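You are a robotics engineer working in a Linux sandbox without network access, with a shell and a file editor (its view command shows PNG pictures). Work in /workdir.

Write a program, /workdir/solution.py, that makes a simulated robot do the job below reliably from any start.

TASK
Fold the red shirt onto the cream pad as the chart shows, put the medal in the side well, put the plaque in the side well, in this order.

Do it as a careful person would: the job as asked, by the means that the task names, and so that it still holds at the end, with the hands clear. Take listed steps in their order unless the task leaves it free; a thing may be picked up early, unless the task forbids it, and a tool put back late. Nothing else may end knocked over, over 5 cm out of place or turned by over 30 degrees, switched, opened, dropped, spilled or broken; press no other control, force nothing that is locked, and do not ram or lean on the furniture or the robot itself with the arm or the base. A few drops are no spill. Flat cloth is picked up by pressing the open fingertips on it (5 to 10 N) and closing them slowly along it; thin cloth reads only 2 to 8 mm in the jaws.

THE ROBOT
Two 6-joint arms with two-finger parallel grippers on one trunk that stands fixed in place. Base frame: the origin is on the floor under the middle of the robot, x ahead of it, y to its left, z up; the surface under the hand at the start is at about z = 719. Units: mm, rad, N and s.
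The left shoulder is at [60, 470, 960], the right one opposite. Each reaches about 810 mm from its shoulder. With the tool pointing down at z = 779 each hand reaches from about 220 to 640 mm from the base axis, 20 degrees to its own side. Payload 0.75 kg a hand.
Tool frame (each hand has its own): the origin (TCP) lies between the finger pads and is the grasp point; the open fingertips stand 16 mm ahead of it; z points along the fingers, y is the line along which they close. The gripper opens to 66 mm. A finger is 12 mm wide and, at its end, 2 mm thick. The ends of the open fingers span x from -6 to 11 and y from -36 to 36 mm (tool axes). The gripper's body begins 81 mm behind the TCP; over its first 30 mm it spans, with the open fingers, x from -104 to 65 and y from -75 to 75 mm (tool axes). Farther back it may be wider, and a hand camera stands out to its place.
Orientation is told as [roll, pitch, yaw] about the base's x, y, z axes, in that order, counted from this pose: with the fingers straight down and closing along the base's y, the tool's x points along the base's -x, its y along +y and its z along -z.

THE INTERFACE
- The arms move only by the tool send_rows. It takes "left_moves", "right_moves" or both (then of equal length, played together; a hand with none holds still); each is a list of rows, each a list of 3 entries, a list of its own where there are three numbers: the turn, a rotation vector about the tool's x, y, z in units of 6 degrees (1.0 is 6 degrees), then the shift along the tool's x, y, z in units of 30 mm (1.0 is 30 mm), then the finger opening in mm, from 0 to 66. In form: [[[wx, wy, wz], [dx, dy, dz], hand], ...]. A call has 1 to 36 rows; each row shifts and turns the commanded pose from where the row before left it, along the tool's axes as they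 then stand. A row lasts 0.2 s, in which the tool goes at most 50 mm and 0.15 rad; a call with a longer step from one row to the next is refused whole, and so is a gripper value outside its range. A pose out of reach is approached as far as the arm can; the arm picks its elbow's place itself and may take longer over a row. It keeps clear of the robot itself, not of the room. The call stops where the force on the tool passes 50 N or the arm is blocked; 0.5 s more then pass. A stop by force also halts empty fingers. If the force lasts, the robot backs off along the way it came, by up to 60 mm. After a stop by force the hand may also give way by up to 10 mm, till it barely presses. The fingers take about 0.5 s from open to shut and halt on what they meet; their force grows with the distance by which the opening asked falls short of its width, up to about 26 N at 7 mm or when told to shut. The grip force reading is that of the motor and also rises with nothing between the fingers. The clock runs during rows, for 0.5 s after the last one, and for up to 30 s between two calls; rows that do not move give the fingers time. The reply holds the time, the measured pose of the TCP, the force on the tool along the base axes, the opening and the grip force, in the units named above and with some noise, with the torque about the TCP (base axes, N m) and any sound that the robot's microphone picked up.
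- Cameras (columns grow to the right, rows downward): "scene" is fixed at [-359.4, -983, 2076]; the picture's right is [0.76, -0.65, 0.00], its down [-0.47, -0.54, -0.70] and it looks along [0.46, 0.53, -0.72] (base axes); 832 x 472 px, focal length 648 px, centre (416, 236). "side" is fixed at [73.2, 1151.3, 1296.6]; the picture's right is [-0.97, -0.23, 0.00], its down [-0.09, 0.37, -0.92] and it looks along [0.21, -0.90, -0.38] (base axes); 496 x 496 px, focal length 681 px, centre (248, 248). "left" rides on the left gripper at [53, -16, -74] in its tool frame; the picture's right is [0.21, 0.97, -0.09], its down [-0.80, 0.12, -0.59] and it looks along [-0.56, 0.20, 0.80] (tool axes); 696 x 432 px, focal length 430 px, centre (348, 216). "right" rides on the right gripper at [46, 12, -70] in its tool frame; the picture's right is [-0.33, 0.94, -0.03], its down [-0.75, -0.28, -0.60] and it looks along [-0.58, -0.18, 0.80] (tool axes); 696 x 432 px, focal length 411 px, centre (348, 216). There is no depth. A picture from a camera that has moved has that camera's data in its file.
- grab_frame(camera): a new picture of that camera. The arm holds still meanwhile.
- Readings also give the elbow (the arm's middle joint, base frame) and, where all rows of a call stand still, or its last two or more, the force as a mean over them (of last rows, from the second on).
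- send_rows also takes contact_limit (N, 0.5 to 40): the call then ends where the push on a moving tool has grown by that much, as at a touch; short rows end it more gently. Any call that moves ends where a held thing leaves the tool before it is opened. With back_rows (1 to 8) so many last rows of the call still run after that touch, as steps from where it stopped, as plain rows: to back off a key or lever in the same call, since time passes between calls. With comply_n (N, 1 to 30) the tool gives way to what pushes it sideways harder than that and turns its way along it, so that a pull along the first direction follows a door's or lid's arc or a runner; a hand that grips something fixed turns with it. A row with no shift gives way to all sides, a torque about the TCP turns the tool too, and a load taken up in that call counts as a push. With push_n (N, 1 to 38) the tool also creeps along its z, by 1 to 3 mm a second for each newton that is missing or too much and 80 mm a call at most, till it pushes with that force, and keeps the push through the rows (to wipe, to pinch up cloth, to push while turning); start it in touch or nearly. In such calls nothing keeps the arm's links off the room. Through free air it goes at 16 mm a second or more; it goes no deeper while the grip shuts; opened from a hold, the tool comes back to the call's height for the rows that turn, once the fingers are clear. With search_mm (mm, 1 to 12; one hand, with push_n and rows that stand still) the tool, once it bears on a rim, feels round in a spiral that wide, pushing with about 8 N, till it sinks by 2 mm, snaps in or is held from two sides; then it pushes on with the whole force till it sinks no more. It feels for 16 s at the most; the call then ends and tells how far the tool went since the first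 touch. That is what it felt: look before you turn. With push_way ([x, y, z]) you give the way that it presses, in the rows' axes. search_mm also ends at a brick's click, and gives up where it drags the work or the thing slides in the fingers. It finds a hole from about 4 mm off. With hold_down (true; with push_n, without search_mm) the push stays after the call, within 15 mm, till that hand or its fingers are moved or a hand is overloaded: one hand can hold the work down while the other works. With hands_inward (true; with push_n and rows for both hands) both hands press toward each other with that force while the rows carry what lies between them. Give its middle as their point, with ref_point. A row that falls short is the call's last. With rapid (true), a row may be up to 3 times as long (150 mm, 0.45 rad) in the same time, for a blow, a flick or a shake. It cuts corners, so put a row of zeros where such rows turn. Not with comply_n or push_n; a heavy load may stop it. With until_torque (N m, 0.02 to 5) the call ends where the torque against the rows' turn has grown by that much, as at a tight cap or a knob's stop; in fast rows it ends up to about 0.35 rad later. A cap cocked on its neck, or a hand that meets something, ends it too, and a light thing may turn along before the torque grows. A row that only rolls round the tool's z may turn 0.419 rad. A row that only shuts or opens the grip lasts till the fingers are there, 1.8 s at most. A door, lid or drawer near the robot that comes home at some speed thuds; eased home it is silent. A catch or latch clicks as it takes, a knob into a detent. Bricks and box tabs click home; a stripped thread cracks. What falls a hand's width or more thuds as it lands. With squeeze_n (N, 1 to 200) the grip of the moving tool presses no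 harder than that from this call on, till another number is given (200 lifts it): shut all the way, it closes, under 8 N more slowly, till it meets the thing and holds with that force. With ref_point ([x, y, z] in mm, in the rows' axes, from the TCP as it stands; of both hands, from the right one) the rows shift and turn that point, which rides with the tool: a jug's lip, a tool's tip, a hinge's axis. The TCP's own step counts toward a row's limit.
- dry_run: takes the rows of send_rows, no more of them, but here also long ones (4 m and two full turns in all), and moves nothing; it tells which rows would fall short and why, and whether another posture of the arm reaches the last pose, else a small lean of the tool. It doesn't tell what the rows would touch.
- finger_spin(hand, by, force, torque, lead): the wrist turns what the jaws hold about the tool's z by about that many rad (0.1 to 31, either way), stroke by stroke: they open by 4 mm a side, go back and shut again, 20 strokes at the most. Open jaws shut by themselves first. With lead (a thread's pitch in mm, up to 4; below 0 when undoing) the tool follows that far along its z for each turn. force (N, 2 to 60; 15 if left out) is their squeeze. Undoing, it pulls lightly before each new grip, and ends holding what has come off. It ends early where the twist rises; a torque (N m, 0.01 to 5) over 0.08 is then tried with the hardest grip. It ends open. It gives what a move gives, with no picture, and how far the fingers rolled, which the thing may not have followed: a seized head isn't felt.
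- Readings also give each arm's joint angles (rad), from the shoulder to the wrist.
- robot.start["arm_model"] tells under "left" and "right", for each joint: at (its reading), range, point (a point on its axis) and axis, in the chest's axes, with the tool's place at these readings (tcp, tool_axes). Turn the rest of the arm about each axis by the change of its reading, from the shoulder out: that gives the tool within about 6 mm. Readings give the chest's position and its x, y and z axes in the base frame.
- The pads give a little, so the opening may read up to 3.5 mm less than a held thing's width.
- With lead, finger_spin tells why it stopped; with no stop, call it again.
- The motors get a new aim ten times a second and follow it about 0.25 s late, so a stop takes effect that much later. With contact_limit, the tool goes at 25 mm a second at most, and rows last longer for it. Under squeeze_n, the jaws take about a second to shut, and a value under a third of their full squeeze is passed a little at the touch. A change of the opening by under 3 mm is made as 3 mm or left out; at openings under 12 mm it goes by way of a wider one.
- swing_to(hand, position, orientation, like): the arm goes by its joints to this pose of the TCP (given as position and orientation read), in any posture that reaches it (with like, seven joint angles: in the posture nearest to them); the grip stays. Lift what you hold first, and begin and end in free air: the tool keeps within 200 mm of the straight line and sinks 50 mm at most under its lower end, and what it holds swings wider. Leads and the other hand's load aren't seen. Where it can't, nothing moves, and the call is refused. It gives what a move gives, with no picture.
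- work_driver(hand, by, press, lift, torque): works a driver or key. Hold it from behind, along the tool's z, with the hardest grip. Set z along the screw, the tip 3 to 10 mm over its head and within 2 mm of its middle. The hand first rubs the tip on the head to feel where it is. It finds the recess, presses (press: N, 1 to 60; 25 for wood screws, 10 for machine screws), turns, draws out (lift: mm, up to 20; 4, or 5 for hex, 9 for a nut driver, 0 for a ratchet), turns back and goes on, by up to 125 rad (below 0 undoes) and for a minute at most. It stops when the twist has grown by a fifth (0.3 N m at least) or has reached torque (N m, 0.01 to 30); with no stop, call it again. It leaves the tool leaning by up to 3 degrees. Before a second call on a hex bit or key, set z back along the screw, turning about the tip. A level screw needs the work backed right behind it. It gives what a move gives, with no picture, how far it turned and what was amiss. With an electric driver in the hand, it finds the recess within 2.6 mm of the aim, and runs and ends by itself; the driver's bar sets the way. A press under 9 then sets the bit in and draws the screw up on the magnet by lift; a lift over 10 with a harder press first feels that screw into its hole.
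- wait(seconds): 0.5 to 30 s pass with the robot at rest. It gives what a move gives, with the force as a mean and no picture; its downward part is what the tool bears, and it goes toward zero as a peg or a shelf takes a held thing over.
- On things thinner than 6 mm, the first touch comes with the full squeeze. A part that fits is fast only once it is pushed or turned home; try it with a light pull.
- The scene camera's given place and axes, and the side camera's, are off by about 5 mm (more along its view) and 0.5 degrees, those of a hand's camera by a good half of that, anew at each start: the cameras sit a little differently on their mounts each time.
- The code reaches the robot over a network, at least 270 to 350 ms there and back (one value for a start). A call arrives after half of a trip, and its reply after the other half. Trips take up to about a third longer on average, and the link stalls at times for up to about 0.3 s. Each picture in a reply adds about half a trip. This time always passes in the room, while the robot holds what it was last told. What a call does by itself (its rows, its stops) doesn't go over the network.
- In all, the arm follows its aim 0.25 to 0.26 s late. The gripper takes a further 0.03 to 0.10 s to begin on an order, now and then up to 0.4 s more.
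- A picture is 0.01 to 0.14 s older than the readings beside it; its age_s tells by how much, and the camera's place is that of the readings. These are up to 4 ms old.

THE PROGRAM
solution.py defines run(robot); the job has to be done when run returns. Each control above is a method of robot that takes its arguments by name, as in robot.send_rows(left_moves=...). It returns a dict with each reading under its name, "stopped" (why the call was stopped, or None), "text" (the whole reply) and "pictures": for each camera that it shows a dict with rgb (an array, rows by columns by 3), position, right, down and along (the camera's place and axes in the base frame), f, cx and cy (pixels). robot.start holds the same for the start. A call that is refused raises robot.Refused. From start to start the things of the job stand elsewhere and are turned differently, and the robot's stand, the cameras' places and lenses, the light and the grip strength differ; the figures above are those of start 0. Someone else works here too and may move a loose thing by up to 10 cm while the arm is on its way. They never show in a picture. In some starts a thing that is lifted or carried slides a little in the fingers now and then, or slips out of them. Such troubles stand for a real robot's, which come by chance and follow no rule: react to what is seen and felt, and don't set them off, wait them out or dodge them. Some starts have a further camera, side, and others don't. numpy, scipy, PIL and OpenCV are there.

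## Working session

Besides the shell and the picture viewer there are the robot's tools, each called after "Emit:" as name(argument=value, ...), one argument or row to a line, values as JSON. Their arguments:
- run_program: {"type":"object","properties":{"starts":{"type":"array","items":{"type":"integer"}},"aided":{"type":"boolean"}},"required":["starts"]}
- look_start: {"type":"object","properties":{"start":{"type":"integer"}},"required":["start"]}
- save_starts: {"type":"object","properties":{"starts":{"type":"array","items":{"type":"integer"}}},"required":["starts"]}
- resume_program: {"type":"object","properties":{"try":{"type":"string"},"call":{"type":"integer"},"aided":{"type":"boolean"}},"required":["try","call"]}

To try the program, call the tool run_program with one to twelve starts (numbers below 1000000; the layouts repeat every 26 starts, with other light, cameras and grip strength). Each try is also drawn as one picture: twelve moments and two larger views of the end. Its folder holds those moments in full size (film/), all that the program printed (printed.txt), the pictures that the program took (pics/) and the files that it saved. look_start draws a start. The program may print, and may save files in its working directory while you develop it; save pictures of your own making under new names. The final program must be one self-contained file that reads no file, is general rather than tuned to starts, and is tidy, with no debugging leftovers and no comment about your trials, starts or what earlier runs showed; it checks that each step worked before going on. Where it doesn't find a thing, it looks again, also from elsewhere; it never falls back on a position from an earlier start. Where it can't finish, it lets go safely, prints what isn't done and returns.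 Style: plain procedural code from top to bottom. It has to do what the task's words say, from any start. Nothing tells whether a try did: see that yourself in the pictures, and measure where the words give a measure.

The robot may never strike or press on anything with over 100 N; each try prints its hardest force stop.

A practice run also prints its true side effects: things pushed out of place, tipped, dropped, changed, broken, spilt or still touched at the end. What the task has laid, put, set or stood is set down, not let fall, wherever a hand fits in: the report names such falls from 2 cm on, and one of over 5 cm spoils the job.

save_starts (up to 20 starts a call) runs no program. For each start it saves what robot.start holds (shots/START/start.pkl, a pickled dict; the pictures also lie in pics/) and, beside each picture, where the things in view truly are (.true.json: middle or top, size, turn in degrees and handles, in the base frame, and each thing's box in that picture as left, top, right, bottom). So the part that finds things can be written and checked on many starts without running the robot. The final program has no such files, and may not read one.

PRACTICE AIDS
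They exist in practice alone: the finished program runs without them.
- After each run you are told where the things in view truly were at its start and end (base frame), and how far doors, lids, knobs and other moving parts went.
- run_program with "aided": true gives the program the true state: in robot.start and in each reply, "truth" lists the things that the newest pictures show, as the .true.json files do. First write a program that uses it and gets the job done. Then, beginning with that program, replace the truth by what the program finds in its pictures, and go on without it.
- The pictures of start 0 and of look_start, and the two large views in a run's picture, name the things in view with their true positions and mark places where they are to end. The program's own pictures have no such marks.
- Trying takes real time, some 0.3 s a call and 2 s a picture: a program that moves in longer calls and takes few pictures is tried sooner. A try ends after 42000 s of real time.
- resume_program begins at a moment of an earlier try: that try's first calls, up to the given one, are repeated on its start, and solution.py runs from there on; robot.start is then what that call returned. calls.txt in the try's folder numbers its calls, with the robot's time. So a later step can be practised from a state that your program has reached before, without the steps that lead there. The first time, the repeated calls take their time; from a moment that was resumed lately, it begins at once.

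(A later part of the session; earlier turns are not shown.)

View /workdir/tmp/m.png

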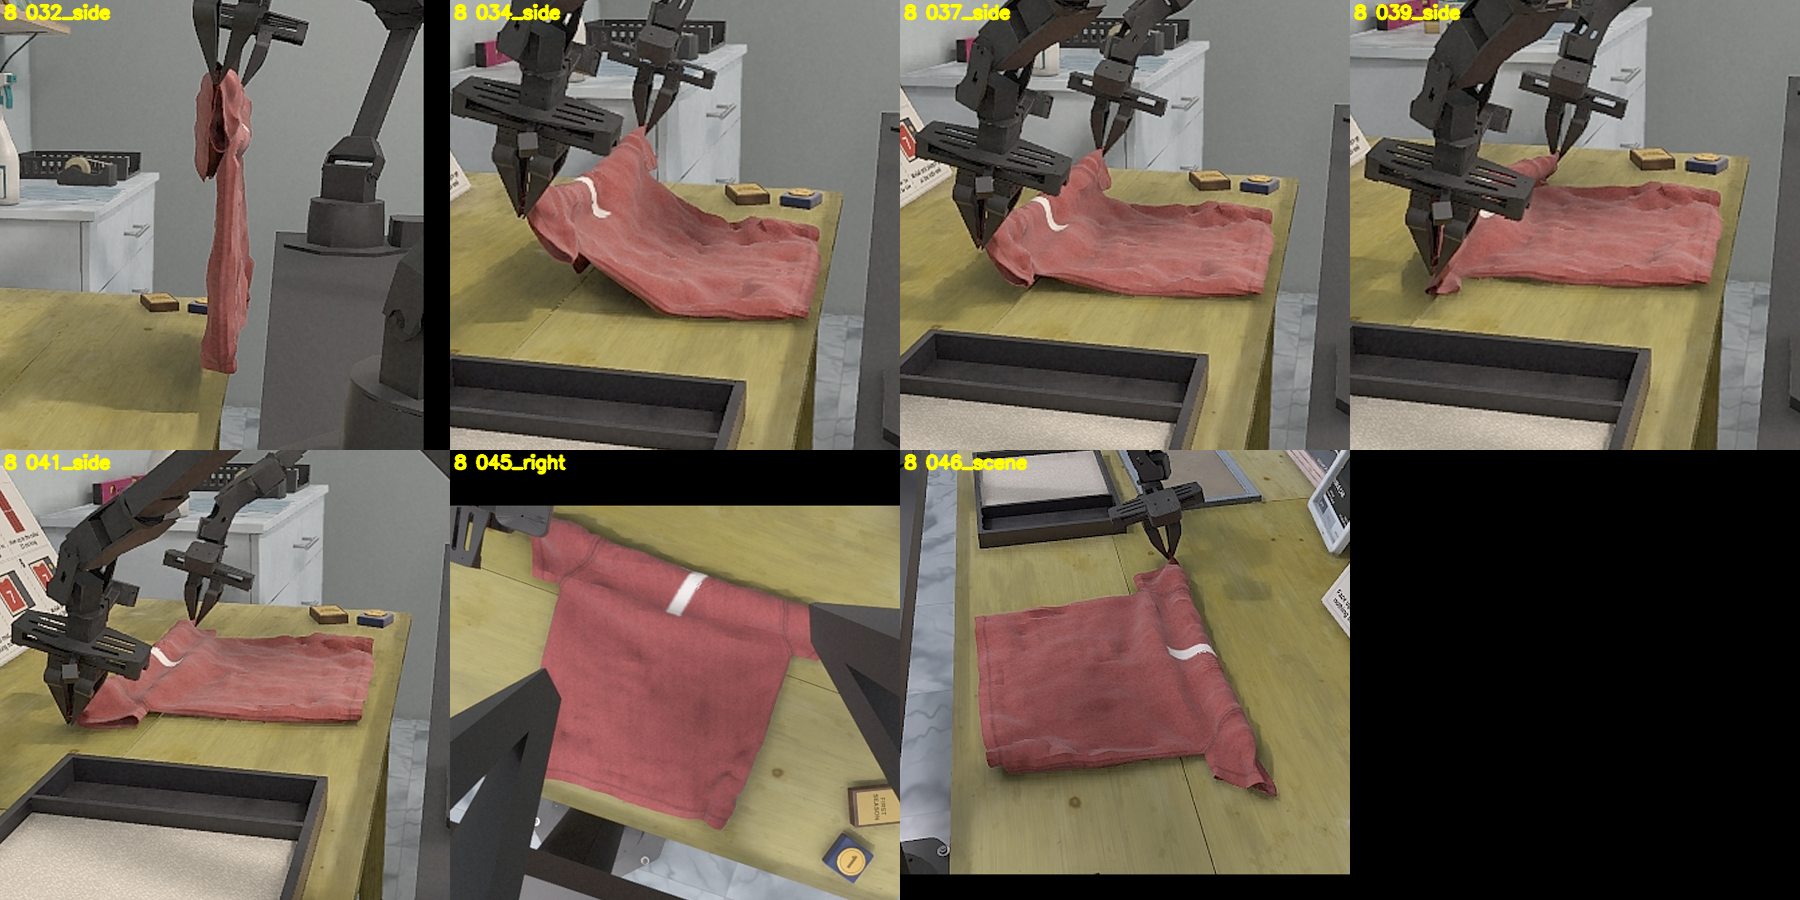

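```bash
cd /workdir && ls && ls dev && cat dev/lib2.py
```

```text
dev
pics
runs
shots
solution.py
start0
tmp
ba.py
ba2.py
ba3.py
ba4.py
e1.py
e10.py
e11.py
e12.py
e2.py
e3.py
e4.py
e5.py
e6.py
e7.py
e8.py
e9.py
end.py
f1.py
f10.py
f2.py
f3.py
f4.py
f5.py
f6.py
f7.py
f8.py
f9.py
lay.py
lib0.py
lib1.py
lib2.py
m.py
mont.py
o.py
pre.py
vis.py
z.py
import pickle, time
import numpy as np, cv2
from scipy.spatial.transform import Rotation
np.set_printoptions(precision=1, suppress=True, linewidth=200)
HANDS = ('left', 'right')
SIDE = {'left': -1.0, 'right': 1.0}
DOWN = np.diag([-1.0, 1.0, -1.0])
UP = np.array([0.0, 0.0, 1.0])
TIP = np.array([2.5, 0.0, 16.0])
FRICTION = np.radians([0.21, 0.72, 0.5, 0.15, 0.12, 0.4])
SAG = np.radians([0, 0.15, 0.125, 0.65, 0.6, 0])
S = {}
class Abort(Exception): pass
ARM = {}
LOG = []
OUT = open('out.txt', 'w')
def say(*a): print(*a, file=OUT, flush=True)
def rot(v): return cv2.Rodrigues(np.array(v, float))[0]
def rvec(R): return Rotation.from_matrix(R).as_rotvec()
def unit(v): return np.asarray(v, float) / max(np.linalg.norm(v), 1e-9)
def shoulder(h): return np.array([60.0, -470.0 * SIDE[h], 960.0])
def fk(h, q):
    R = rot([0, 0, q[0]]); o = shoulder(h)
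    axes = [UP, R[:, 1], R[:, 1]]
    elbow = o + R @ rot([0, q[1], 0]) @ [60, 0, 300]
    R = R @ rot([0, q[1] + q[2], 0]); wrist = elbow + 300 * R[:, 2]
    axes.append(R[:, 2]); R = R @ rot([0, 0, q[3]])
    axes.append(R[:, 1]); R = R @ rot([0, q[4], 0]) @ rot([0, 0, q[5]])
    axes.append(R[:, 2])
    return wrist + 200 * R[:, 2], R, np.array(axes), np.array([o, o, elbow, wrist, wrist, wrist])
def ik(h, p, R):
    w = p - 200 * R[:, 2] - shoulder(h)
    a = np.arctan2(w[1], w[0]); r = np.hypot(w[0], w[1]); d = np.linalg.norm(w)
    up = np.arctan2(r, w[2]) - np.arccos(min((3600 + d * d) / (611.88 * d), 1))
    fore = np.arctan2(r - 305.94 * np.sin(up), w[2] - 305.94 * np.cos(up))
    M = (rot([0, 0, a]) @ rot([0, fore, 0])).T @ R
    k = 1.0 if M[0, 2] >= 0 else -1.0
    q = np.array([a, up - 0.1974, fore - up + 0.1974, np.arctan2(k * M[1, 2], k * M[0, 2]), k * np.arccos(np.clip(M[2, 2], -1, 1)), np.arctan2(k * M[2, 1], -k * M[2, 0])])
    return q, min(1.2217 - q[1], (603 - d) / 150, 3.1 - q[2], 2.199 - q[4], q[4] + 1.8, 1.3 - abs(q[3]), 3.05 - abs(q[5]))
def sag(h, q):
    p, R, axes, at = fk(h, q)
    links = [((at[1] + at[2]) / 2, 0.8), ((at[2] + at[3]) / 2, 0.75), (at[3] + 80 * R[:, 2], 1.0)]
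    return SAG * [sum(m * np.cross(c - at[k], -9.81e-3 * UP) @ axes[k] for c, m in links[int(np.clip(k - 1, 0, 2)):]) for k in range(6)]
def reading(h, r=None):
    r = r or S['last']
    return np.array(r[h + '_position'], float), Rotation.from_euler('xyz', r[h + '_orientation']).as_matrix() @ DOWN
def tip(h):
    p, R = reading(h); return p + R @ TIP
def init(robot):
    S.update(robot=robot, last=robot.start, t0=time.time())
    for h in HANDS:
        p, R = reading(h)
        w = robot.start[h + '_gripper_width']
        q = ik(h, p, R)[0]
        ARM[h] = dict(cmd=fk(h, q - sag(h, q))[:2], aim=(p + R @ TIP, R), play=np.zeros(6), grip=0.0 if w < 20 else min(w, 66.), lost=False)
def note(r, tag=''):
    if 'left_position' in r: S['last'] = r
    LOG.append((tag, dict(r), {h: dict(ARM[h]) for h in HANDS}))
    return r
def dump(): pickle.dump(LOG, open('log.pkl', 'wb'))
def extra(r):
    return {k: v for k, v in r.items() if k not in ('truth', 'text', 'pictures', 't', 'stopped') and not k.startswith(('left_', 'right_', 'chest')) and 'allow' not in k}
def show(hs, tag=''):
    r = S['last']
    for h in ([hs] if isinstance(hs, str) else hs):
        p, R = reading(h); a = ARM[h]['aim']
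        say(tag, '#%d' % len(LOG), 't', r['t'], 'real %d' % (time.time() - S['t0']), h[0], tip(h), 'err', tip(h) - a[0], np.degrees(rvec(R @ a[1].T)), 'F', r[h + '_force'], 'w', r[h + '_gripper_width'], r[h + '_grip_force'], str(extra(r) or '')[:150])
def rows_for(h, path):
    arm = ARM[h]; rows = []
    before = ik(h, arm['aim'][0] - arm['aim'][1] @ TIP, arm['aim'][1])[0]
    for p, R, grip in path:
        q, margin = ik(h, p - R @ TIP, R)
        if margin < 0: say('UNREACHABLE', h, p, margin)
        arm['play'] = np.clip(arm['play'] + (q - before) / 0.004, -1, 1); before = q
        cp, cR = fk(h, q - sag(h, q) + FRICTION * arm['play'])[:2]
        p0, R0 = arm['cmd']
        rows.append([(rvec(R0.T @ cR) / np.radians(6)).tolist(), (R0.T @ (cp - p0) / 30).tolist(), float(grip)])
        arm.update(cmd=(cp, cR), aim=(p, R), grip=grip)
    return rows
def follow(paths, **kw):
    rows = {h: rows_for(h, path) for h, path in paths.items()}
    n = len(next(iter(rows.values())))
    if any(np.linalg.norm(r[1]) * 30 > 49.5 or np.linalg.norm(r[0]) * 6 > 8.5 for v in rows.values() for r in v): kw['rapid'] = True
    for i in range(0, n, 36):
        r = note(S['robot'].send_rows(**{h + '_moves': v[i:i + 36] for h, v in rows.items()}, **kw), 'move')
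        if r['stopped'] or any('out of reach' in k for k in r): show(HANDS,'ABORT'); say(extra(r)); dump(); raise Abort()
    for h in paths:
        arm = ARM[h]
        if r['stopped'] or 'push_n' in kw:
            if r['stopped']:
                d = tip(h) - arm['aim'][0]; d[:2] *= 'contact_limit' not in kw
                arm.update(cmd=(arm['cmd'][0] + d, arm['cmd'][1]), aim=(arm['aim'][0] + d, arm['aim'][1]))
            arm['lost'] = True
    return r
def trim(h):
    arm = ARM[h]; arm['cmd'] = (arm['cmd'][0] + tip(h) - arm['aim'][0], arm['cmd'][1])
def line(a, b, n):
    w = rvec(a[1].T @ b[1])
    return [(a[0] + (np.array(b[0], float) - a[0]) * t, a[1] @ rot(w * t), b[2]) for t in np.arange(1, n + 1) / n]
def move(*stations, step=35., **kw):
    at = {h: ARM[h]['aim'] for h in stations[0]}; paths = {h: [] for h in at}
    for goals in stations:
        n = int(np.ceil(max(max(np.linalg.norm(g[0] - at[h][0]) / step, np.linalg.norm(rvec(at[h][1].T @ g[1])) / max(0.12, step / 290), 1e-3) for h, g in goals.items())))
        for h, g in goals.items():
            paths[h] += line(at[h], g, n); at[h] = paths[h][-1]
    return follow(paths, **kw)
def still(hs, grips, **kw):
    return follow({h: [(*ARM[h]['aim'], g) for g in grips] for h in ([hs] if isinstance(hs, str) else hs)}, **kw)
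def grab(*cs):
    for c in cs: r = note(S['robot'].grab_frame(camera=c), 'grab')
    return r
def ori(yaw=0., tilt=0., toward=0.):
    return rot(np.array([np.sin(toward), -np.cos(toward), 0]) * tilt) @ rot([0, 0, yaw]) @ DOWN
def bearing(h, p): d = np.array(p)[:2] - shoulder(h)[:2]; return np.arctan2(d[1], d[0])
def truth(r, name):
    for t in r.get('truth', []):
        if t['name'] == name: return t
def shirt(tag=''):
    t = truth(LOG[-1][1], 'red shirt')
    if t: say(tag, 'shirt', np.array(t['own_corners'] + [t['neck']]).astype(int).tolist(), 'open', t['lies_open'], 'top', t['top_z'])
    return t

def lean(h, p, yaw, least=0., need=0.06):
    b = bearing(h, p)
    for t in np.arange(least, 1.9, 0.03):
        R = ori(yaw, t, b)
        if ik(h, np.array(p, float) - R @ TIP, R)[1] > need: return R
    say('NO LEAN', h, p); return ori(yaw, 0.8, b)
def at(h, p, yaw, g, least=0.): return (np.array(p, float), lean(h, p, yaw, least), g)
def mount(h):
    if h + 'cam' not in S:
        pic = S['robot'].start['pictures'].get(h) if len(LOG) == 0 else None
        pic = pic or grab(h)['pictures'][h]
        p, R = reading(h)
        if h == 'left': S['f'] = pic['f']
        S[h + 'cam'] = R.T @ (np.array(pic['position']) - p), R.T @ np.array([pic['right'], pic['down'], pic['along']]).T
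    return S[h + 'cam']
def pinch(hs, opening, n=6, f=7, seq=None):
    still(hs, [opening] * n + (seq or [opening / 2, 0]), push_n=f)
    for h in hs:
        d = np.array([0, 0, tip(h)[2] - 3 - ARM[h]['aim'][0][2]]); a = ARM[h]
        a.update(cmd=(a['cmd'][0] + d, a['cmd'][1]), aim=(a['aim'][0] + d, a['aim'][1]))
    show(hs, 'pinch')
PARK = {'left': (np.array([270, 620, 1080.]), ori(0.6), 66), 'right': (np.array([270, -560, 1150.]), ori(-0.4), 66)}
def view(h, target, height=420., axis=None):
    """pose that puts the target between the fingers in the picture, as straight down as the arm allows"""
    cp, cR = mount(h); ray = unit(cR @ [0, -0.1, 1]); target = np.array(target, float); b = bearing(h, target); best = None
    now = ik(h, ARM[h]['aim'][0] - ARM[h]['aim'][1] @ TIP, ARM[h]['aim'][1])[0]
    for t in np.arange(0, 1, 0.06):
        for yaw in np.arange(-3.1, 3.1, 0.15):
            d = ori(0, t, b)[:, 2]; R = ori(b + yaw); v = R @ ray
            R = rot(unit(np.cross(v, d)) * np.arccos(v @ d)) @ R
            p = target - d * height - R @ cp
            q, m = ik(h, p, R)
            cost = t + 0.02 * abs(q[5] - now[5]) + (0 if axis is None else 0.5 * abs((R @ cR[:, 0]) @ axis))
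            if m > 0.08 and q[4] > 0.25 and (best is None or cost < best[0]): best = cost, p + R @ TIP, R
    return best[1], best[2], 66
def joints(h, pose): return ik(h, pose[0] - pose[1] @ TIP, pose[1])[0]
def swing(goals, lift=0.):
    """free move by the joints"""
    paths = {h: line(ARM[h]['aim'], rel(h, lift * UP), int(np.ceil(lift / 45))) if lift else [] for h in goals}
    at = {h: paths[h][-1] if lift else ARM[h]['aim'] for h in goals}
    qs = {h: (joints(h, at[h]), joints(h, g)) for h, g in goals.items()}
    n = int(np.ceil(max(np.max(np.abs(b - a) / [.12, .12, .12, .2, .2, .3]) for a, b in qs.values()) + 1e-3))
    for h, (a, b) in qs.items():
        for t in np.arange(1, n + 1) / n:
            p, R = fk(h, a + (b - a) * t)[:2]; paths[h].append((p + R @ TIP, R, goals[h][2]))
    return follow(paths)
def flat(h, p, yaw, g, slack=0.8, least=0.15):
    """pose with both fingertips level, closing as near to the wish as the arm allows"""
    p = np.array(p, float); b = bearing(h, p); best = None
    for d in np.arange(-slack, slack + .01, 0.1):
        s = 1.0 if np.cos(yaw + d - b) > 0 else -1.0
        for t in np.arange(least, 0.95, 0.04):
            R = ori(yaw + d, s * t, yaw + d)
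            if ik(h, p - R @ TIP, R)[1] > 0.06:
                if best is None or t + 0.3 * abs(d) < best[0]: best = t + 0.3 * abs(d), R
                break
    if best is None: say('NO FLAT', h, p); return at(h, p, b, g)
    return p, best[1], g
def yaw_of(h):
    R = ARM[h]['aim'][1]; z = R[:, 2]; k = np.cross(z, -UP)
    M = rot(unit(k) * np.arccos(np.clip(-z[2], -1, 1))) @ R @ DOWN
    return np.arctan2(M[1, 0], M[0, 0])
def above(pose, dz, g=None): return (pose[0] + dz * UP, pose[1], pose[2] if g is None else g)
def variant():
    return {376.5: 0, 411.3: 1, 435.7: 2, 379.7: 3, 428.9: 4, 387.5: 5}.get(S['f'], 0)
def rel(h, d, g=None):
    return (ARM[h]['aim'][0] + d, ARM[h]['aim'][1], ARM[h]['grip'] if g is None else g)
def corners(z):
    t=shirt(); P=np.array(t['own_corners']+[t['neck']]); P[:,2]=z; return P
def look(cl,cr,h=560):
    swing({'left':view('left',cl,h),'right':view('right',cr,h)},lift=90); grab('left','right')
def take(goals,n=2):
    swing({h:above(g,110) for h,g in goals.items()})
    move({h:above(g,4) for h,g in goals.items()})
    pinch(list(goals),next(iter(goals.values()))[2],n=n,seq=[0])
def rigid(T,P):
    T=np.array(T,float); P=np.array(P,float)[:,:2]; a=T-T.mean(0); b=P-P.mean(0)
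    th=np.arctan2((a[:,0]*b[:,1]-a[:,1]*b[:,0]).sum(),(a*b).sum()); K=rot([0,0,th])
    return np.r_[P.mean(0)-K[:2,:2]@T.mean(0),0],K,th
def carry(*st,**kw):
    y={h:yaw_of(h) for h in st[0]}
    return move(*[{h:at(h,p,y[h],0,.15) for h,p in s.items()} for s in st],**kw)
def let_go(hs,g=30):
    still(hs,[g,g]); move({h:rel(h,-45*ARM[h]['aim'][1][:,2]+20*UP) for h in hs})
def take(goals,depth=4.5):
    swing({h:above(g,100) for h,g in goals.items()})
    move({h:above(g,25) for h,g in goals.items()},{h:above(g,5) for h,g in goals.items()},{h:above(g,-3+8*abs(g[1][2,0])) for h,g in goals.items()}); show(list(goals),'touch')
    low={h:(np.r_[g[0][:2],tip(h)[2]-depth],g[1]) for h,g in goals.items()}
    follow({h:[(*low[h],g[2]),(*low[h],g[2]),(*low[h],0)] for h,g in goals.items()}); show(list(goals),'pinch')
def let_go(hs,g=34,slide=np.zeros(3)):
    move({h:rel(h,0*UP,g) for h in hs},{h:rel(h,0*UP,g) for h in hs},{h:rel(h,slide+12*UP,g) for h in hs},{h:rel(h,slide+80*UP,g) for h in hs})
REST={'left':(np.array([330,420,1000.]),ori(-.2),50),'right':(np.array([330,-420,1000.]),ori(.2),50)}
def peek(l,r,hl=480,hr=520):
    swing({'left':view('left',l,hl),'right':view('right',r,hr)}); grab('left','right')
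BALLS=np.array([[0,0,0,30],[0,0,-50,50],[0,38,-97,40],[0,-38,-97,40],[-65,0,-100,45],[35,0,-95,35],[0,0,-150,50],[0,0,-200,50]],float)
def balls(h,q):
    p,R,_,at=fk(h,q)
    return np.vstack([np.c_[p+BALLS[:,:3]@R.T,BALLS[:,3]],np.c_[np.linspace(at[2],at[3],6)[:5],[45.]*5]])
def gap(ql,qr):
    a,b=balls('left',ql),balls('right',qr)
    return (np.linalg.norm(a[:,None,:3]-b[None,:,:3],axis=2)-a[:,None,3]-b[None,:,3]).min()
swing0=swing
def swing(goals):
    now={h:joints(h,ARM[h]['aim']) for h in HANDS}
    one=[{h:g} for h,g in goals.items()]
    plans=[[goals],one,one[::-1]]+[[{h:REST[h]}]+o for h in HANDS for o in (one,one[::-1])]+[[REST,goals]]
    best=None
    for plan in plans:
        q=dict(now); gaps=[]
        for leg in plan:
            e={**q,**{h:joints(h,g) for h,g in leg.items()}}
            gaps+=[gap(*[q[h]+(e[h]-q[h])*t for h in HANDS]) for t in np.linspace(0,1,15)]; q=e
        ok=min(gaps)-min(30,gaps[0]-3,gaps[-1]-3 if len(goals)==2 else 30)
        if best is None or ok>best[0]: best=ok,plan,gaps[-1]
        if ok>=0: break
    if best[0]<0 or len(best[1])>1 or best[2]<20: say('swing',best[0],[list(l) for l in best[1]],best[2])
    for leg in best[1]: r=swing0(leg)
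    return r
def run(robot):
    try: run_(robot)
    except Abort: print('aborted')
def scoop_ori(toward,tilt,roll): return ori(toward,tilt,toward)@rot([0,0,roll])
def scoop(goals,slide=12,opening=66,press=4):
    """goals: hand -> (point on the table where the lower fingertip lands, orientation)"""
    def pose(h,s,dz,w):
        p,R=goals[h]; inward=unit(R[:,2]*[1,1,0]); y=R[:,1]*np.sign(R[2,1])
        return (p+inward*s+y*[1,1,0]*(opening/2+2)+UP*(dz+y[2]*(w/2+2)),R,w)
    swing({h:pose(h,0,90,opening) for h in goals})
    move(*[{h:pose(h,0,dz,opening) for h in goals} for dz in (25,5,-3)]); show(list(goals),'touch')
    dz={h:tip(h)[2]-ARM[h]['aim'][0][2]-3-press for h in goals}
    follow({h:[pose(h,slide*t,dz[h],opening) for t in(.5,1)]+[pose(h,slide,dz[h],w) for w in list(np.linspace(opening,0,7)[1:])+[0]] for h in goals}); show(list(goals),'scoop')
def shove(h,c,e,y0,y1):
    g=at(h,c,y0,66)
    swing({h:above(g,110)}); move({h:above(g,30)},{h:above(g,12)},{h:above(g,6)}); show(h,'press')
    move({h:at(h,np.array(e)+6*UP,y1,66)},step=30); show(h,'turned'); move({h:rel(h,90*UP)}); shirt()
```

```bash
cd /workdir && cat dev/pre.py && cat dev/e12.py && cat dev/f10.py && cat dev/f7.py && cat dev/f6.py
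```

```text
def run_(robot):
    init(robot); mount('left'); mount('right'); V=variant()
    z=truth(robot.start,'medal')['foot_top_z'][0]; edge=240
    for name,to in (('medal',[290,-385]),('plaque',[375,-395])):
        t=truth(robot.start,name); y=(np.radians(t['yaw'])+(np.pi/2 if t['size'][0]<t['size'][1] else 0)+np.pi/2)%np.pi-np.pi/2
        g=(np.r_[t['centre'][:2],z+5],ori(y),66); e=(np.r_[to,z+5],ori(y),0)
        swing({'right':above(g,80)}); move({'right':g}); still('right',[0],squeeze_n=15)
        move({'right':above(g,35,0)},{'right':above(e,35)},{'right':e}); let_go(['right'],66); still('right',[66],squeeze_n=200)
    sh=truth(robot.start,'red shirt'); c=np.array(sh['centre']); c[2]=z
    d=np.array(sh['own_corners'][3])-c; psi=np.arctan2(d[1],d[0])-np.pi/2; H=rot([0,0,psi])
    yaw=psi-np.pi/2
    take({'left':flat('left',c+H@[-6,114,0],yaw,50)})
    carry(*[{'left':c+H@[0,dy,dz]} for dy,dz in((150,170),(220,260),(260,290))])
    B=corners(z)[2]
    take({'right':flat('right',B+H@[-20,15,0],psi+np.pi/2,40)})
    a=0.45; F=rot([0,0,a]); o=np.array([385,-90,z]); th=np.pi/2+a; K=rot([0,0,th])
    def both(x,dz,w): return {'left':at('left',o+F@[x,w/2,dz],-np.pi/2+a,0,.3),'right':at('right',o+F@[x,-w/2,dz],np.pi/2+a,0,.3)}
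    move({'left':at('left',[400,220,z+330],-np.pi/2+a/2,0,.3),'right':at('right',[450,-110,z+280],np.pi/2+a/2,0,.3)},both(150,400,445),both(300,370,445),both(270,290,445),both(50,40,445),both(0,15,445)); show(HANDS)
    let_go(HANDS)
    C,D,B,A,N=corners(z)
    take({'left':flat('left',N+K@[100,46,0],a-np.pi/2,30,least=.45),'right':flat('right',N+K@[-100,36,0],a+np.pi/2,30,least=.45)})
    move(*[{h:at(h,N+K@[s*98,108-66*np.cos(t),14+50*np.sin(t)],yaw_of(h),0,.45) for h,s in(('left',1),('right',-1))} for t in np.radians([35,70,110,145,180])])
    let_go(HANDS,slide=K@[0,20,0]); peek([430,70,z],[480,-160,z],520,560)
    C,D,B,A,N=corners(z)
    o,K,th=rigid([[150,0],[245,330],[0,415],[-150,0],[-245,330]],[C,A,N,D,B]); o[2]=z; say('frame',o,th,[(K.T@(p-o))[:2] for p in (C,D,B,A,N)])
    take({'right':flat('right',A+K@[-18,-5,0],th-np.pi/2-.45,36),'left':flat('left',C+K@[-10,16,0],th-np.pi/2,36)})
    yl,yr=yaw_of('left'),yaw_of('right'); turn=np.pi-th
    xf=290; yh=140; ft=137; fh=50; sep=305
    def side(xl,zl,xr,zr): return {'left':at('left',[xf+xl,yh-16,z+zl],yl+turn,0,.3),'right':at('right',[xf+xr,yh-16-sep,z+zr],yr+turn,0,.3)}
    m={'left':at('left',[560,160,z+270],yl+turn*.5,0,.3),'right':at('right',[560-sep*.53,160-sep*.85,z+350],yr+turn*.5,0,.3)}
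    move({'left':at('left',ARM['left']['aim'][0]+K@[-30,0,70],yl,0,.3),'right':at('right',ARM['right']['aim'][0]+K@[-70,0,140],yr,0,.3)},m,side(260,fh+370,260,ft+370)); show(HANDS); shirt(); grab('side')
    move(side(390,fh+360,390,ft+360),side(345,fh+320,345,ft+320),side(40,fh+45,40,ft+45),side(-30,fh+5,-62,ft+5)); shirt()
    carry(*[{h:np.array([xf-k-(f-k)*np.cos(t),yh-v,z+14+.7*(f-k)*np.sin(t)]) for h,f,v,k in(('right',ft-8,16+sep+5,12),('left',fh-8,16,5))} for t in np.radians([68,95,125,155,180])]); show(HANDS); shirt()
    let_go(HANDS,slide=np.array([5,0,0])); peek([420,60,z],[430,-150,z])
    C,D,B,A,N=corners(z)
    o,K,th=rigid([[-150,0],[-245,330],[0,415]],[D,B,N]); o[2]=z; say('frame',o,th,[(K.T@(p-o))[:2] for p in (C,D,B,A,N)])
    take({'right':flat('right',B+K@[18,-5,0],th%(2*np.pi)-np.pi+.45,36),'left':flat('left',D+K@[10,16,0],-np.pi/2,36)})
    carry(*[{h:o+K@[-(90+k+(f-k)*np.cos(t)),v,14+.62*(f-k)*np.sin(t)] for h,f,v,k in(('right',ft-8,16+sep+5,12),('left',fh-8,16,5))} for t in np.radians([35,70,100,130,155,180])]); show(HANDS); shirt()
    let_go(HANDS,slide=np.array([-5,0,0])); peek([390,60,z],[390,-150,z],420,440)
    C,D,B,A,N=corners(z); say('frame',[(K.T@(p-o))[:2] for p in (C,D,B,A,N)])
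    pad=np.array([391,504,742.]); o=N-K@[0,415,0]
    take({'left':flat('left',o+K@[80,18,0],-np.pi/2,44,.3,.5),'right':flat('right',o+K@[-80,18,0],np.pi/2,44,.6,.5)})
    def hem(v,h): return {'left':at('left',o+K@[77,v,h],-np.pi/2,0,.55),'right':at('right',o+K@[-77,v,h],yr,0,.55)}
    yr=yaw_of('right')
    move(hem(18,125)); N2=corners(z)[4]; L=(K.T@(N2-o))[1]; say('slide',415-L,gap(*[joints(h,ARM[h]['aim']) for h in HANDS]))
    move(hem(L-215,170),hem(L-120,130),hem(L-45,35)); show(HANDS); shirt()
    let_go(HANDS,36); swing({'right':view('right',[390,-60,z],480),'left':REST['left']}); grab('right','side')
    C,D,B,A,N=corners(z)
    p=N+K@[0,[-205,-205,-195][V],0]; y0=[0,0,-np.pi/2][V]+th%(2*np.pi)-np.pi; y1=y0+np.pi/2
    take({'left':at('left',p,y0,[56,56,36][V])})
    def L_(p,y): return {'left':at('left',p,y,0)}
    move(L_(p+K@[0,70,130],y0),L_(p+K@[0,90,250],y0),L_([400,250,z+280],(y0+y1)/2)); show('left'); shirt(); grab('scene','side')
    move(L_(pad+[135,0,250],y1)); shirt(); grab('side')
    move(L_(pad+[110,0,205],y1),L_(pad+[0,0,125],y1),L_(pad+[-70,0,55],y1),L_(pad+[-95,0,18],y1)); shirt()
    let_go(['left'],40); swing({'left':view('left',pad,450)}); grab('left','side'); shirt()
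    dump()
def run_(robot):
    init(robot); mount('left'); mount('right'); z=724; yc=-40
    def both(x,dz,w=450): return {'left':at('left',[x,yc+w/2,z+dz],-np.pi/2,0,.3),'right':at('right',[x,yc-w/2,z+dz],np.pi/2,0,.3)}
    move({'left':at('left',[400,220,z+330],-np.pi/2,0,.3),'right':at('right',[430,-110,z+280],np.pi/2,0,.3)},both(380,400),both(240,370)); shirt(); grab('side')
    move(both(260,300),both(500,125)); shirt(); grab('side')
    move(both(530,100),both(520,75)); shirt(); grab('side')
    move(both(490,35)); shirt(); grab('side')
    move(both(500,12),both(580,12)); shirt(); grab('side')
    let_go(['right']); swing({'right':view('right',[450,yc,z],540)}); grab('right','scene'); shirt()
    dump()
def frame(z):
    C,D,B,A,N=corners(z); d=N-(C+D)/2; th=np.arctan2(d[1],d[0])%(2*np.pi)-np.pi/2; K=rot([0,0,th]); return N-K@[0,415,0],K,th
def run_(robot):
    init(robot); mount('left'); mount('right'); z=724
    o,K,th=frame(z); V={'left':105,'right':345}
    def pose(t,dz):
        a=th+(np.pi/2-th)*t; c=(o+K@[0,210,0])*(1-t)+t*np.array([480,10,z]); k=rot([0,0,a])
        return {h:at(h,c+k@[0,V[h]-210,dz[h]],a-2.4+.7*SIDE[h],0,.2) for h in HANDS}
    swing(pose(0,dict(left=100,right=100))); move(*[pose(0,dict(left=d,right=d+4)) for d in(30,8,-1)]); show(HANDS,'press')
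    dz={h:tip(h)[2]-z-3 for h in HANDS}
    move(*[pose(t,dz) for t in np.linspace(0,1,6)[1:]]); show(HANDS,'turned'); move({h:rel(h,90*UP) for h in HANDS})
    swing({'right':view('right',[450,0,z],480),'left':REST['left']}); grab('right')
    o,K,th=frame(z); say('call',len(LOG))
    def both(v,h,g,pitch=0,w=72):
        return {k:(o+K@[-SIDE[k]*w,v,h],rot([0,0,th-np.pi/2])@rot([0,-pitch,0])@ori(-SIDE[k]*np.pi/2,.35,SIDE[k]*np.pi/2),g) for k in HANDS}
    say('gap',gap(*[joints(h,both(396,0,46)[h]) for h in HANDS]))
    take(both(396,0,46)); grab('side','left')
    move(both(400,80,0,.2),both(390,160,0,.1)); shirt(); grab('side','scene')
    move(both(290,175,0,0),both(210,120,0,-.1)); shirt(); grab('side','scene')
    C,D,B,A,N=corners(z); hem=(K.T@((C+D)/2-o))[1]; say('slide',hem)
    move(both(hem+50,55,0,-.1),both(hem+25,22,0,-.1)); show(HANDS); shirt(); grab('side','scene')
    let_go(HANDS,30,K@[0,-20,0])
    swing({'right':view('right',[450,0,z],420),'left':REST['left']}); grab('right','side'); shirt()
    dump()
def run_(robot):
    init(robot); mount('left'); z=724
    T=[[342,-166],[443,-172],[389,-238]]
    C,D,B,A,N=corners(z); o,K,th=rigid(T,[C,D,N]); c=o+K@[388,-115,z]
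    shove('left',c,c+[0,25,0],.4,.85)
    C,D,B,A,N=corners(z); o,K,th=rigid(T,[C,D,N]); say(th)
    p=o+K@[455,-72,z]
    take({'left':at('left',p,th-.3,66)}); grab('left','side')
    def L_(p,t): return {'left':at('left',p,th-.3+t*(np.pi/2-th),0)}
    a=ARM['left']['aim'][0].copy(); f=np.array([311,567,z+0.]); a[2]=z
    move(L_(a+50*UP,0),L_(a+(f-a)*.4+55*UP,.2),step=20); grab('side','scene'); shirt()
    move(L_(a+(f-a)*.7+48*UP,.6),step=20); grab('side'); shirt()
    move(L_(f+30*UP,1),step=20); grab('side'); shirt()
    let_go(['left'],30)
    swing({'left':view('left',[391,480,z],420)}); grab('left','side'); shirt()
    dump()
```

View /workdir/start0/pics/000_scene.png

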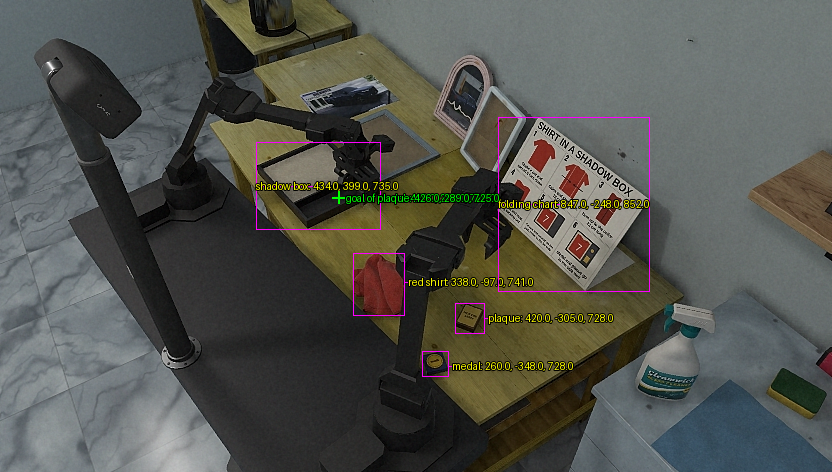

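```bash
cd /workdir && cat dev/lay.py && python3 dev/lay.py && cat dev/vis.py dev/z.py dev/o.py
```

```text
import sys; sys.path.insert(0,'/workdir/dev')
from vis import *
np.set_printoptions(precision=0,suppress=True)
ims=[]
for s in range(26):
    T=truths(s); z=(T.get('plaque') or T['medal'])['foot_top_z'][0]
    f=lambda n:(np.array((T[n].get('centre') or T[n].get('top'))[:2]+[T[n].get('yaw',0)]).astype(int).tolist()) if n in T else None
    print(s,'z',z,'box',f('shadow box'),'well',f('side well'),'heap',f('red shirt')[:2],'medal',f('medal'),'plaque',f('plaque'),'chart',f('folding chart'))
    st=pickle.load(open(f'/workdir/shots/{s}/start.pkl','rb'))
    im=ortho(st['pictures']['scene'],z,100,1000,-800,850,4.6)[:,:,::-1].copy(); im=(255*(im/255.)**.7).astype(np.uint8)
    for y in(470,-470): cv2.circle(im,(int((850-y)/4.6),int(940/4.6)),int(710/4.6),(255,255,0),1)
    cv2.putText(im,str(s),(4,18),0,0.6,(0,255,255),2); ims.append(im)
while len(ims)%5: ims.append(0*im)
cv2.imwrite('/workdir/tmp/m.png',np.vstack([np.hstack(ims[i:i+5]) for i in range(0,len(ims),5)]))
0 z 719.0 box [434, 399, -94] well [426, 289, -94] heap [338, -97] medal [260, -348, -116] plaque [420, -305, 114] chart [847, -248, -98]
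1 z 720.0 box None well [427, 333, -92] heap [354, -26] medal [426, -229, -90] plaque [267, -283, 63] chart None
2 z 726.0 box [506, 402, -101] well [485, 293, -101] heap [407, -23] medal [433, -235, -121] plaque [283, -255, 167] chart None
3 z 727.0 box [389, 278, -92] well [385, 168, -92] heap [361, -196] medal [348, -421, -106] plaque [464, -389, -51] chart None
4 z 721.0 box None well [343, 331, -86] heap [380, 11] medal [336, -367, -87] plaque [427, -358, -157] chart None
5 z 713.0 box None well [491, 334, -103] heap [400, 58] medal [268, -232, -74] plaque [396, -284, -86] chart None
6 z 726.0 box [339, 520, -85] well [348, 410, -85] heap [445, 117] medal [609, -136, -73] plaque [501, -168, 25] chart None
7 z 716.0 box [411, 568, -99] well [393, 459, -99] heap [350, 160] medal [244, -200, -119] plaque [400, -154, 161] chart None
8 z 725.0 box [392, 461, -89] well [395, 351, -89] heap [399, -20] medal [324, -254, -107] plaque [437, -257, -157] chart None
9 z 711.0 box [443, 366, -86] well [452, 256, -86] heap [448, 23] medal [394, -269, -99] plaque [561, -321, 158] chart None
10 z 712.0 box [374, 514, -70] well [412, 411, -70] heap [467, 54] medal [409, -233, -64] plaque [588, -181, 99] chart None
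11 z 721.0 box None well [435, 284, -97] heap [326, -104] medal [304, -270, -99] plaque [424, -330, 145] chart None
12 z 728.0 box [495, 450, -100] well [476, 341, -100] heap [414, 35] medal [425, -251, -93] plaque [254, -218, -84] chart None
13 z 722.0 box None well [365, 305, -81] heap [410, -79] medal [380, -294, -61] plaque [498, -309, 19] chart None
14 z 720.0 box [337, 382, -87] well [342, 272, -87] heap [363, -75] medal [281, -328, -106] plaque [407, -362, -106] chart None
15 z 710.0 box [384, 377, -99] well [366, 268, -99] heap [347, -97] medal [306, -320, -64] plaque [422, -371, 28] chart None
16 z 727.0 box None well [475, 309, -95] heap [462, 2] medal [363, -279, -119] plaque [519, -271, -77] chart None
17 z 725.0 box None well [402, 383, -73] heap [491, 34] medal [444, -271, -47] plaque [649, -212, 84] chart None
18 z 720.0 box [422, 410, -82] well [437, 300, -82] heap [459, 51] medal [453, -220, -133] plaque [556, -277, 9] chart None
19 z 722.0 box [353, 363, -79] well [375, 255, -79] heap [385, -39] medal [324, -362, -65] plaque [514, -314, 79] chart None
20 z 713.0 box None well [519, 235, -101] heap [392, -164] medal [351, -366, -94] plaque [482, -394, 78] chart None
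21 z 724.0 box None well [423, 246, -100] heap [364, -192] medal [275, -448, -125] plaque [399, -482, -171] chart None
22 z 725.0 box [442, 284, -95] well [433, 174, -95] heap [394, -115] medal [222, -353, -83] plaque [333, -424, 118] chart None
23 z 719.0 box [370, 356, -77] well [394, 248, -77] heap [425, -92] medal [405, -309, -74] plaque [514, -296, -66] chart None
24 z 713.0 box None well [562, 307, -93] heap [517, 45] medal [389, -242, -114] plaque [538, -277, -96] chart None
25 z 720.0 box None well [437, 274, -108] heap [360, -56] medal [331, -306, -104] plaque [408, -311, 161] chart None
import numpy as np, cv2, pickle, json, glob
def project(pic, P):
    d = np.asarray(P, float) - pic['position']
    z = d @ np.array(pic['along'])
    return np.stack([pic['cx'] + pic['f'] * (d @ np.array(pic['right'])) / z, pic['cy'] + pic['f'] * (d @ np.array(pic['down'])) / z], -1), z
def ortho(pic, z, x0=100, x1=1000, y0=-700, y1=800, res=3., img=None):
    X, Y = np.meshgrid(np.arange(x1, x0, -res), np.arange(y1, y0, -res), indexing='ij')
    uv, d = project(pic, np.stack([X, Y, np.full_like(X, z)], -1))
    uv[d <= 0] = -1e4
    uv = (uv - 0.5).astype(np.float32)
    return cv2.remap(pic['rgb'] if img is None else img, uv[..., 0], uv[..., 1], cv2.INTER_LINEAR)
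def truths(s):
    T = {}
    for f in glob.glob(f'/workdir/shots/{s}/pics/*.true.json'):
        for th in json.load(open(f))['things']: T[th['name']] = th
    return T
def loadpic(f):
    d = json.load(open(f[:-4] + '.json'))
    d = {k: np.array(v) if isinstance(v, list) else v for k, v in d.items()}
    d['rgb'] = cv2.imread(f)[:, :, ::-1].copy()
    return d
# z.py run glob slice cols [size]: crops round the shirt, enlarged
import sys, glob, os, cv2, numpy as np
a=sys.argv; S=int(a[5]) if len(a)>5 else 450; ims=[]
for run in sorted(glob.glob(f'/workdir/runs/{a[1]}*')):
    fs=[f for f in sorted(glob.glob(run+'/'+a[2]+'.png')) if not os.path.basename(f).startswith('000')]
    for f in eval('fs['+a[3]+']'):
        im=cv2.imread(f); b,g,r=im.astype(float).transpose(2,0,1)+5
        m=cv2.morphologyEx(((r>1.6*g)&(r>1.5*b)&(g<1.45*b)).astype(np.uint8),cv2.MORPH_OPEN,np.ones((3,3)))
        n,l,st,_=cv2.connectedComponentsWithStats(cv2.dilate(m,np.ones((5,5))))
        if n<2: continue
        x,y,w,h,_=st[1+st[1:,4].argmax()]; s=max(w,h)*1.35+30
        k=S/s; M=np.array([[k,0,S/2-k*(x+w/2)],[0,k,S/2-k*(y+h/2)]])
        c=cv2.warpAffine(im,M,(S,S),flags=cv2.INTER_CUBIC); c=(255*(c/255.)**0.7).astype(np.uint8)
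        cv2.putText(c,run.split('start')[-1]+' '+os.path.basename(f)[:-4],(4,18),0,0.6,(0,255,255),2,cv2.LINE_AA); ims.append(c)
c=int(a[4])
while len(ims)%c: ims.append(0*ims[0])
cv2.imwrite('/workdir/tmp/m.png',np.vstack([np.hstack(ims[i:i+c]) for i in range(0,len(ims),c)])); print(len(ims))
# orthophotos of hand pictures: o.py run glob slice cols [res] [x0 x1 y0 y1]
import sys, glob, os, cv2, pickle
sys.path.insert(0,'/workdir/dev')
from vis import *
a=sys.argv; res=float(a[5]) if len(a)>5 else 1.5
x0,x1,y0,y1=map(float,a[6:10]) if len(a)>6 else (180,780,-380,320)
ims=[]
for run in sorted(glob.glob(f'/workdir/runs/{a[1]}*')):
    n=int(run.split('start')[-1].split('_')[0]); T=truths(n%26); z=(T.get('plaque') or T['medal'])['foot_top_z'][0]
    fs=[f for f in sorted(glob.glob(run+'/pics/'+a[2]+'.png')) if not os.path.basename(f).startswith('000')]
    for f in eval('fs['+a[3]+']'):
        im=ortho(loadpic(f),z+5,x0,x1,y0,y1,res)[:,:,::-1].copy()
        im=cv2.convertScaleAbs(im,alpha=1.45)
        for x in range(0,1000,100):
            for y in range(-700,900,100): cv2.drawMarker(im,(int((y1-y)/res),int((x1-x)/res)),(255,255,0) if (x,y)!=(400,0) else (0,255,0),cv2.MARKER_CROSS,5 if y else 11)
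        cv2.putText(im,str(n)+' '+os.path.basename(f)[:-4],(4,18),0,0.6,(0,255,255),2,cv2.LINE_AA); ims.append(im)
c=int(a[4])
while len(ims)%c: ims.append(0*im)
cv2.imwrite('/workdir/tmp/m.png',np.vstack([np.hstack(ims[i:i+c]) for i in range(0,len(ims),c)])); print(len(ims))
```

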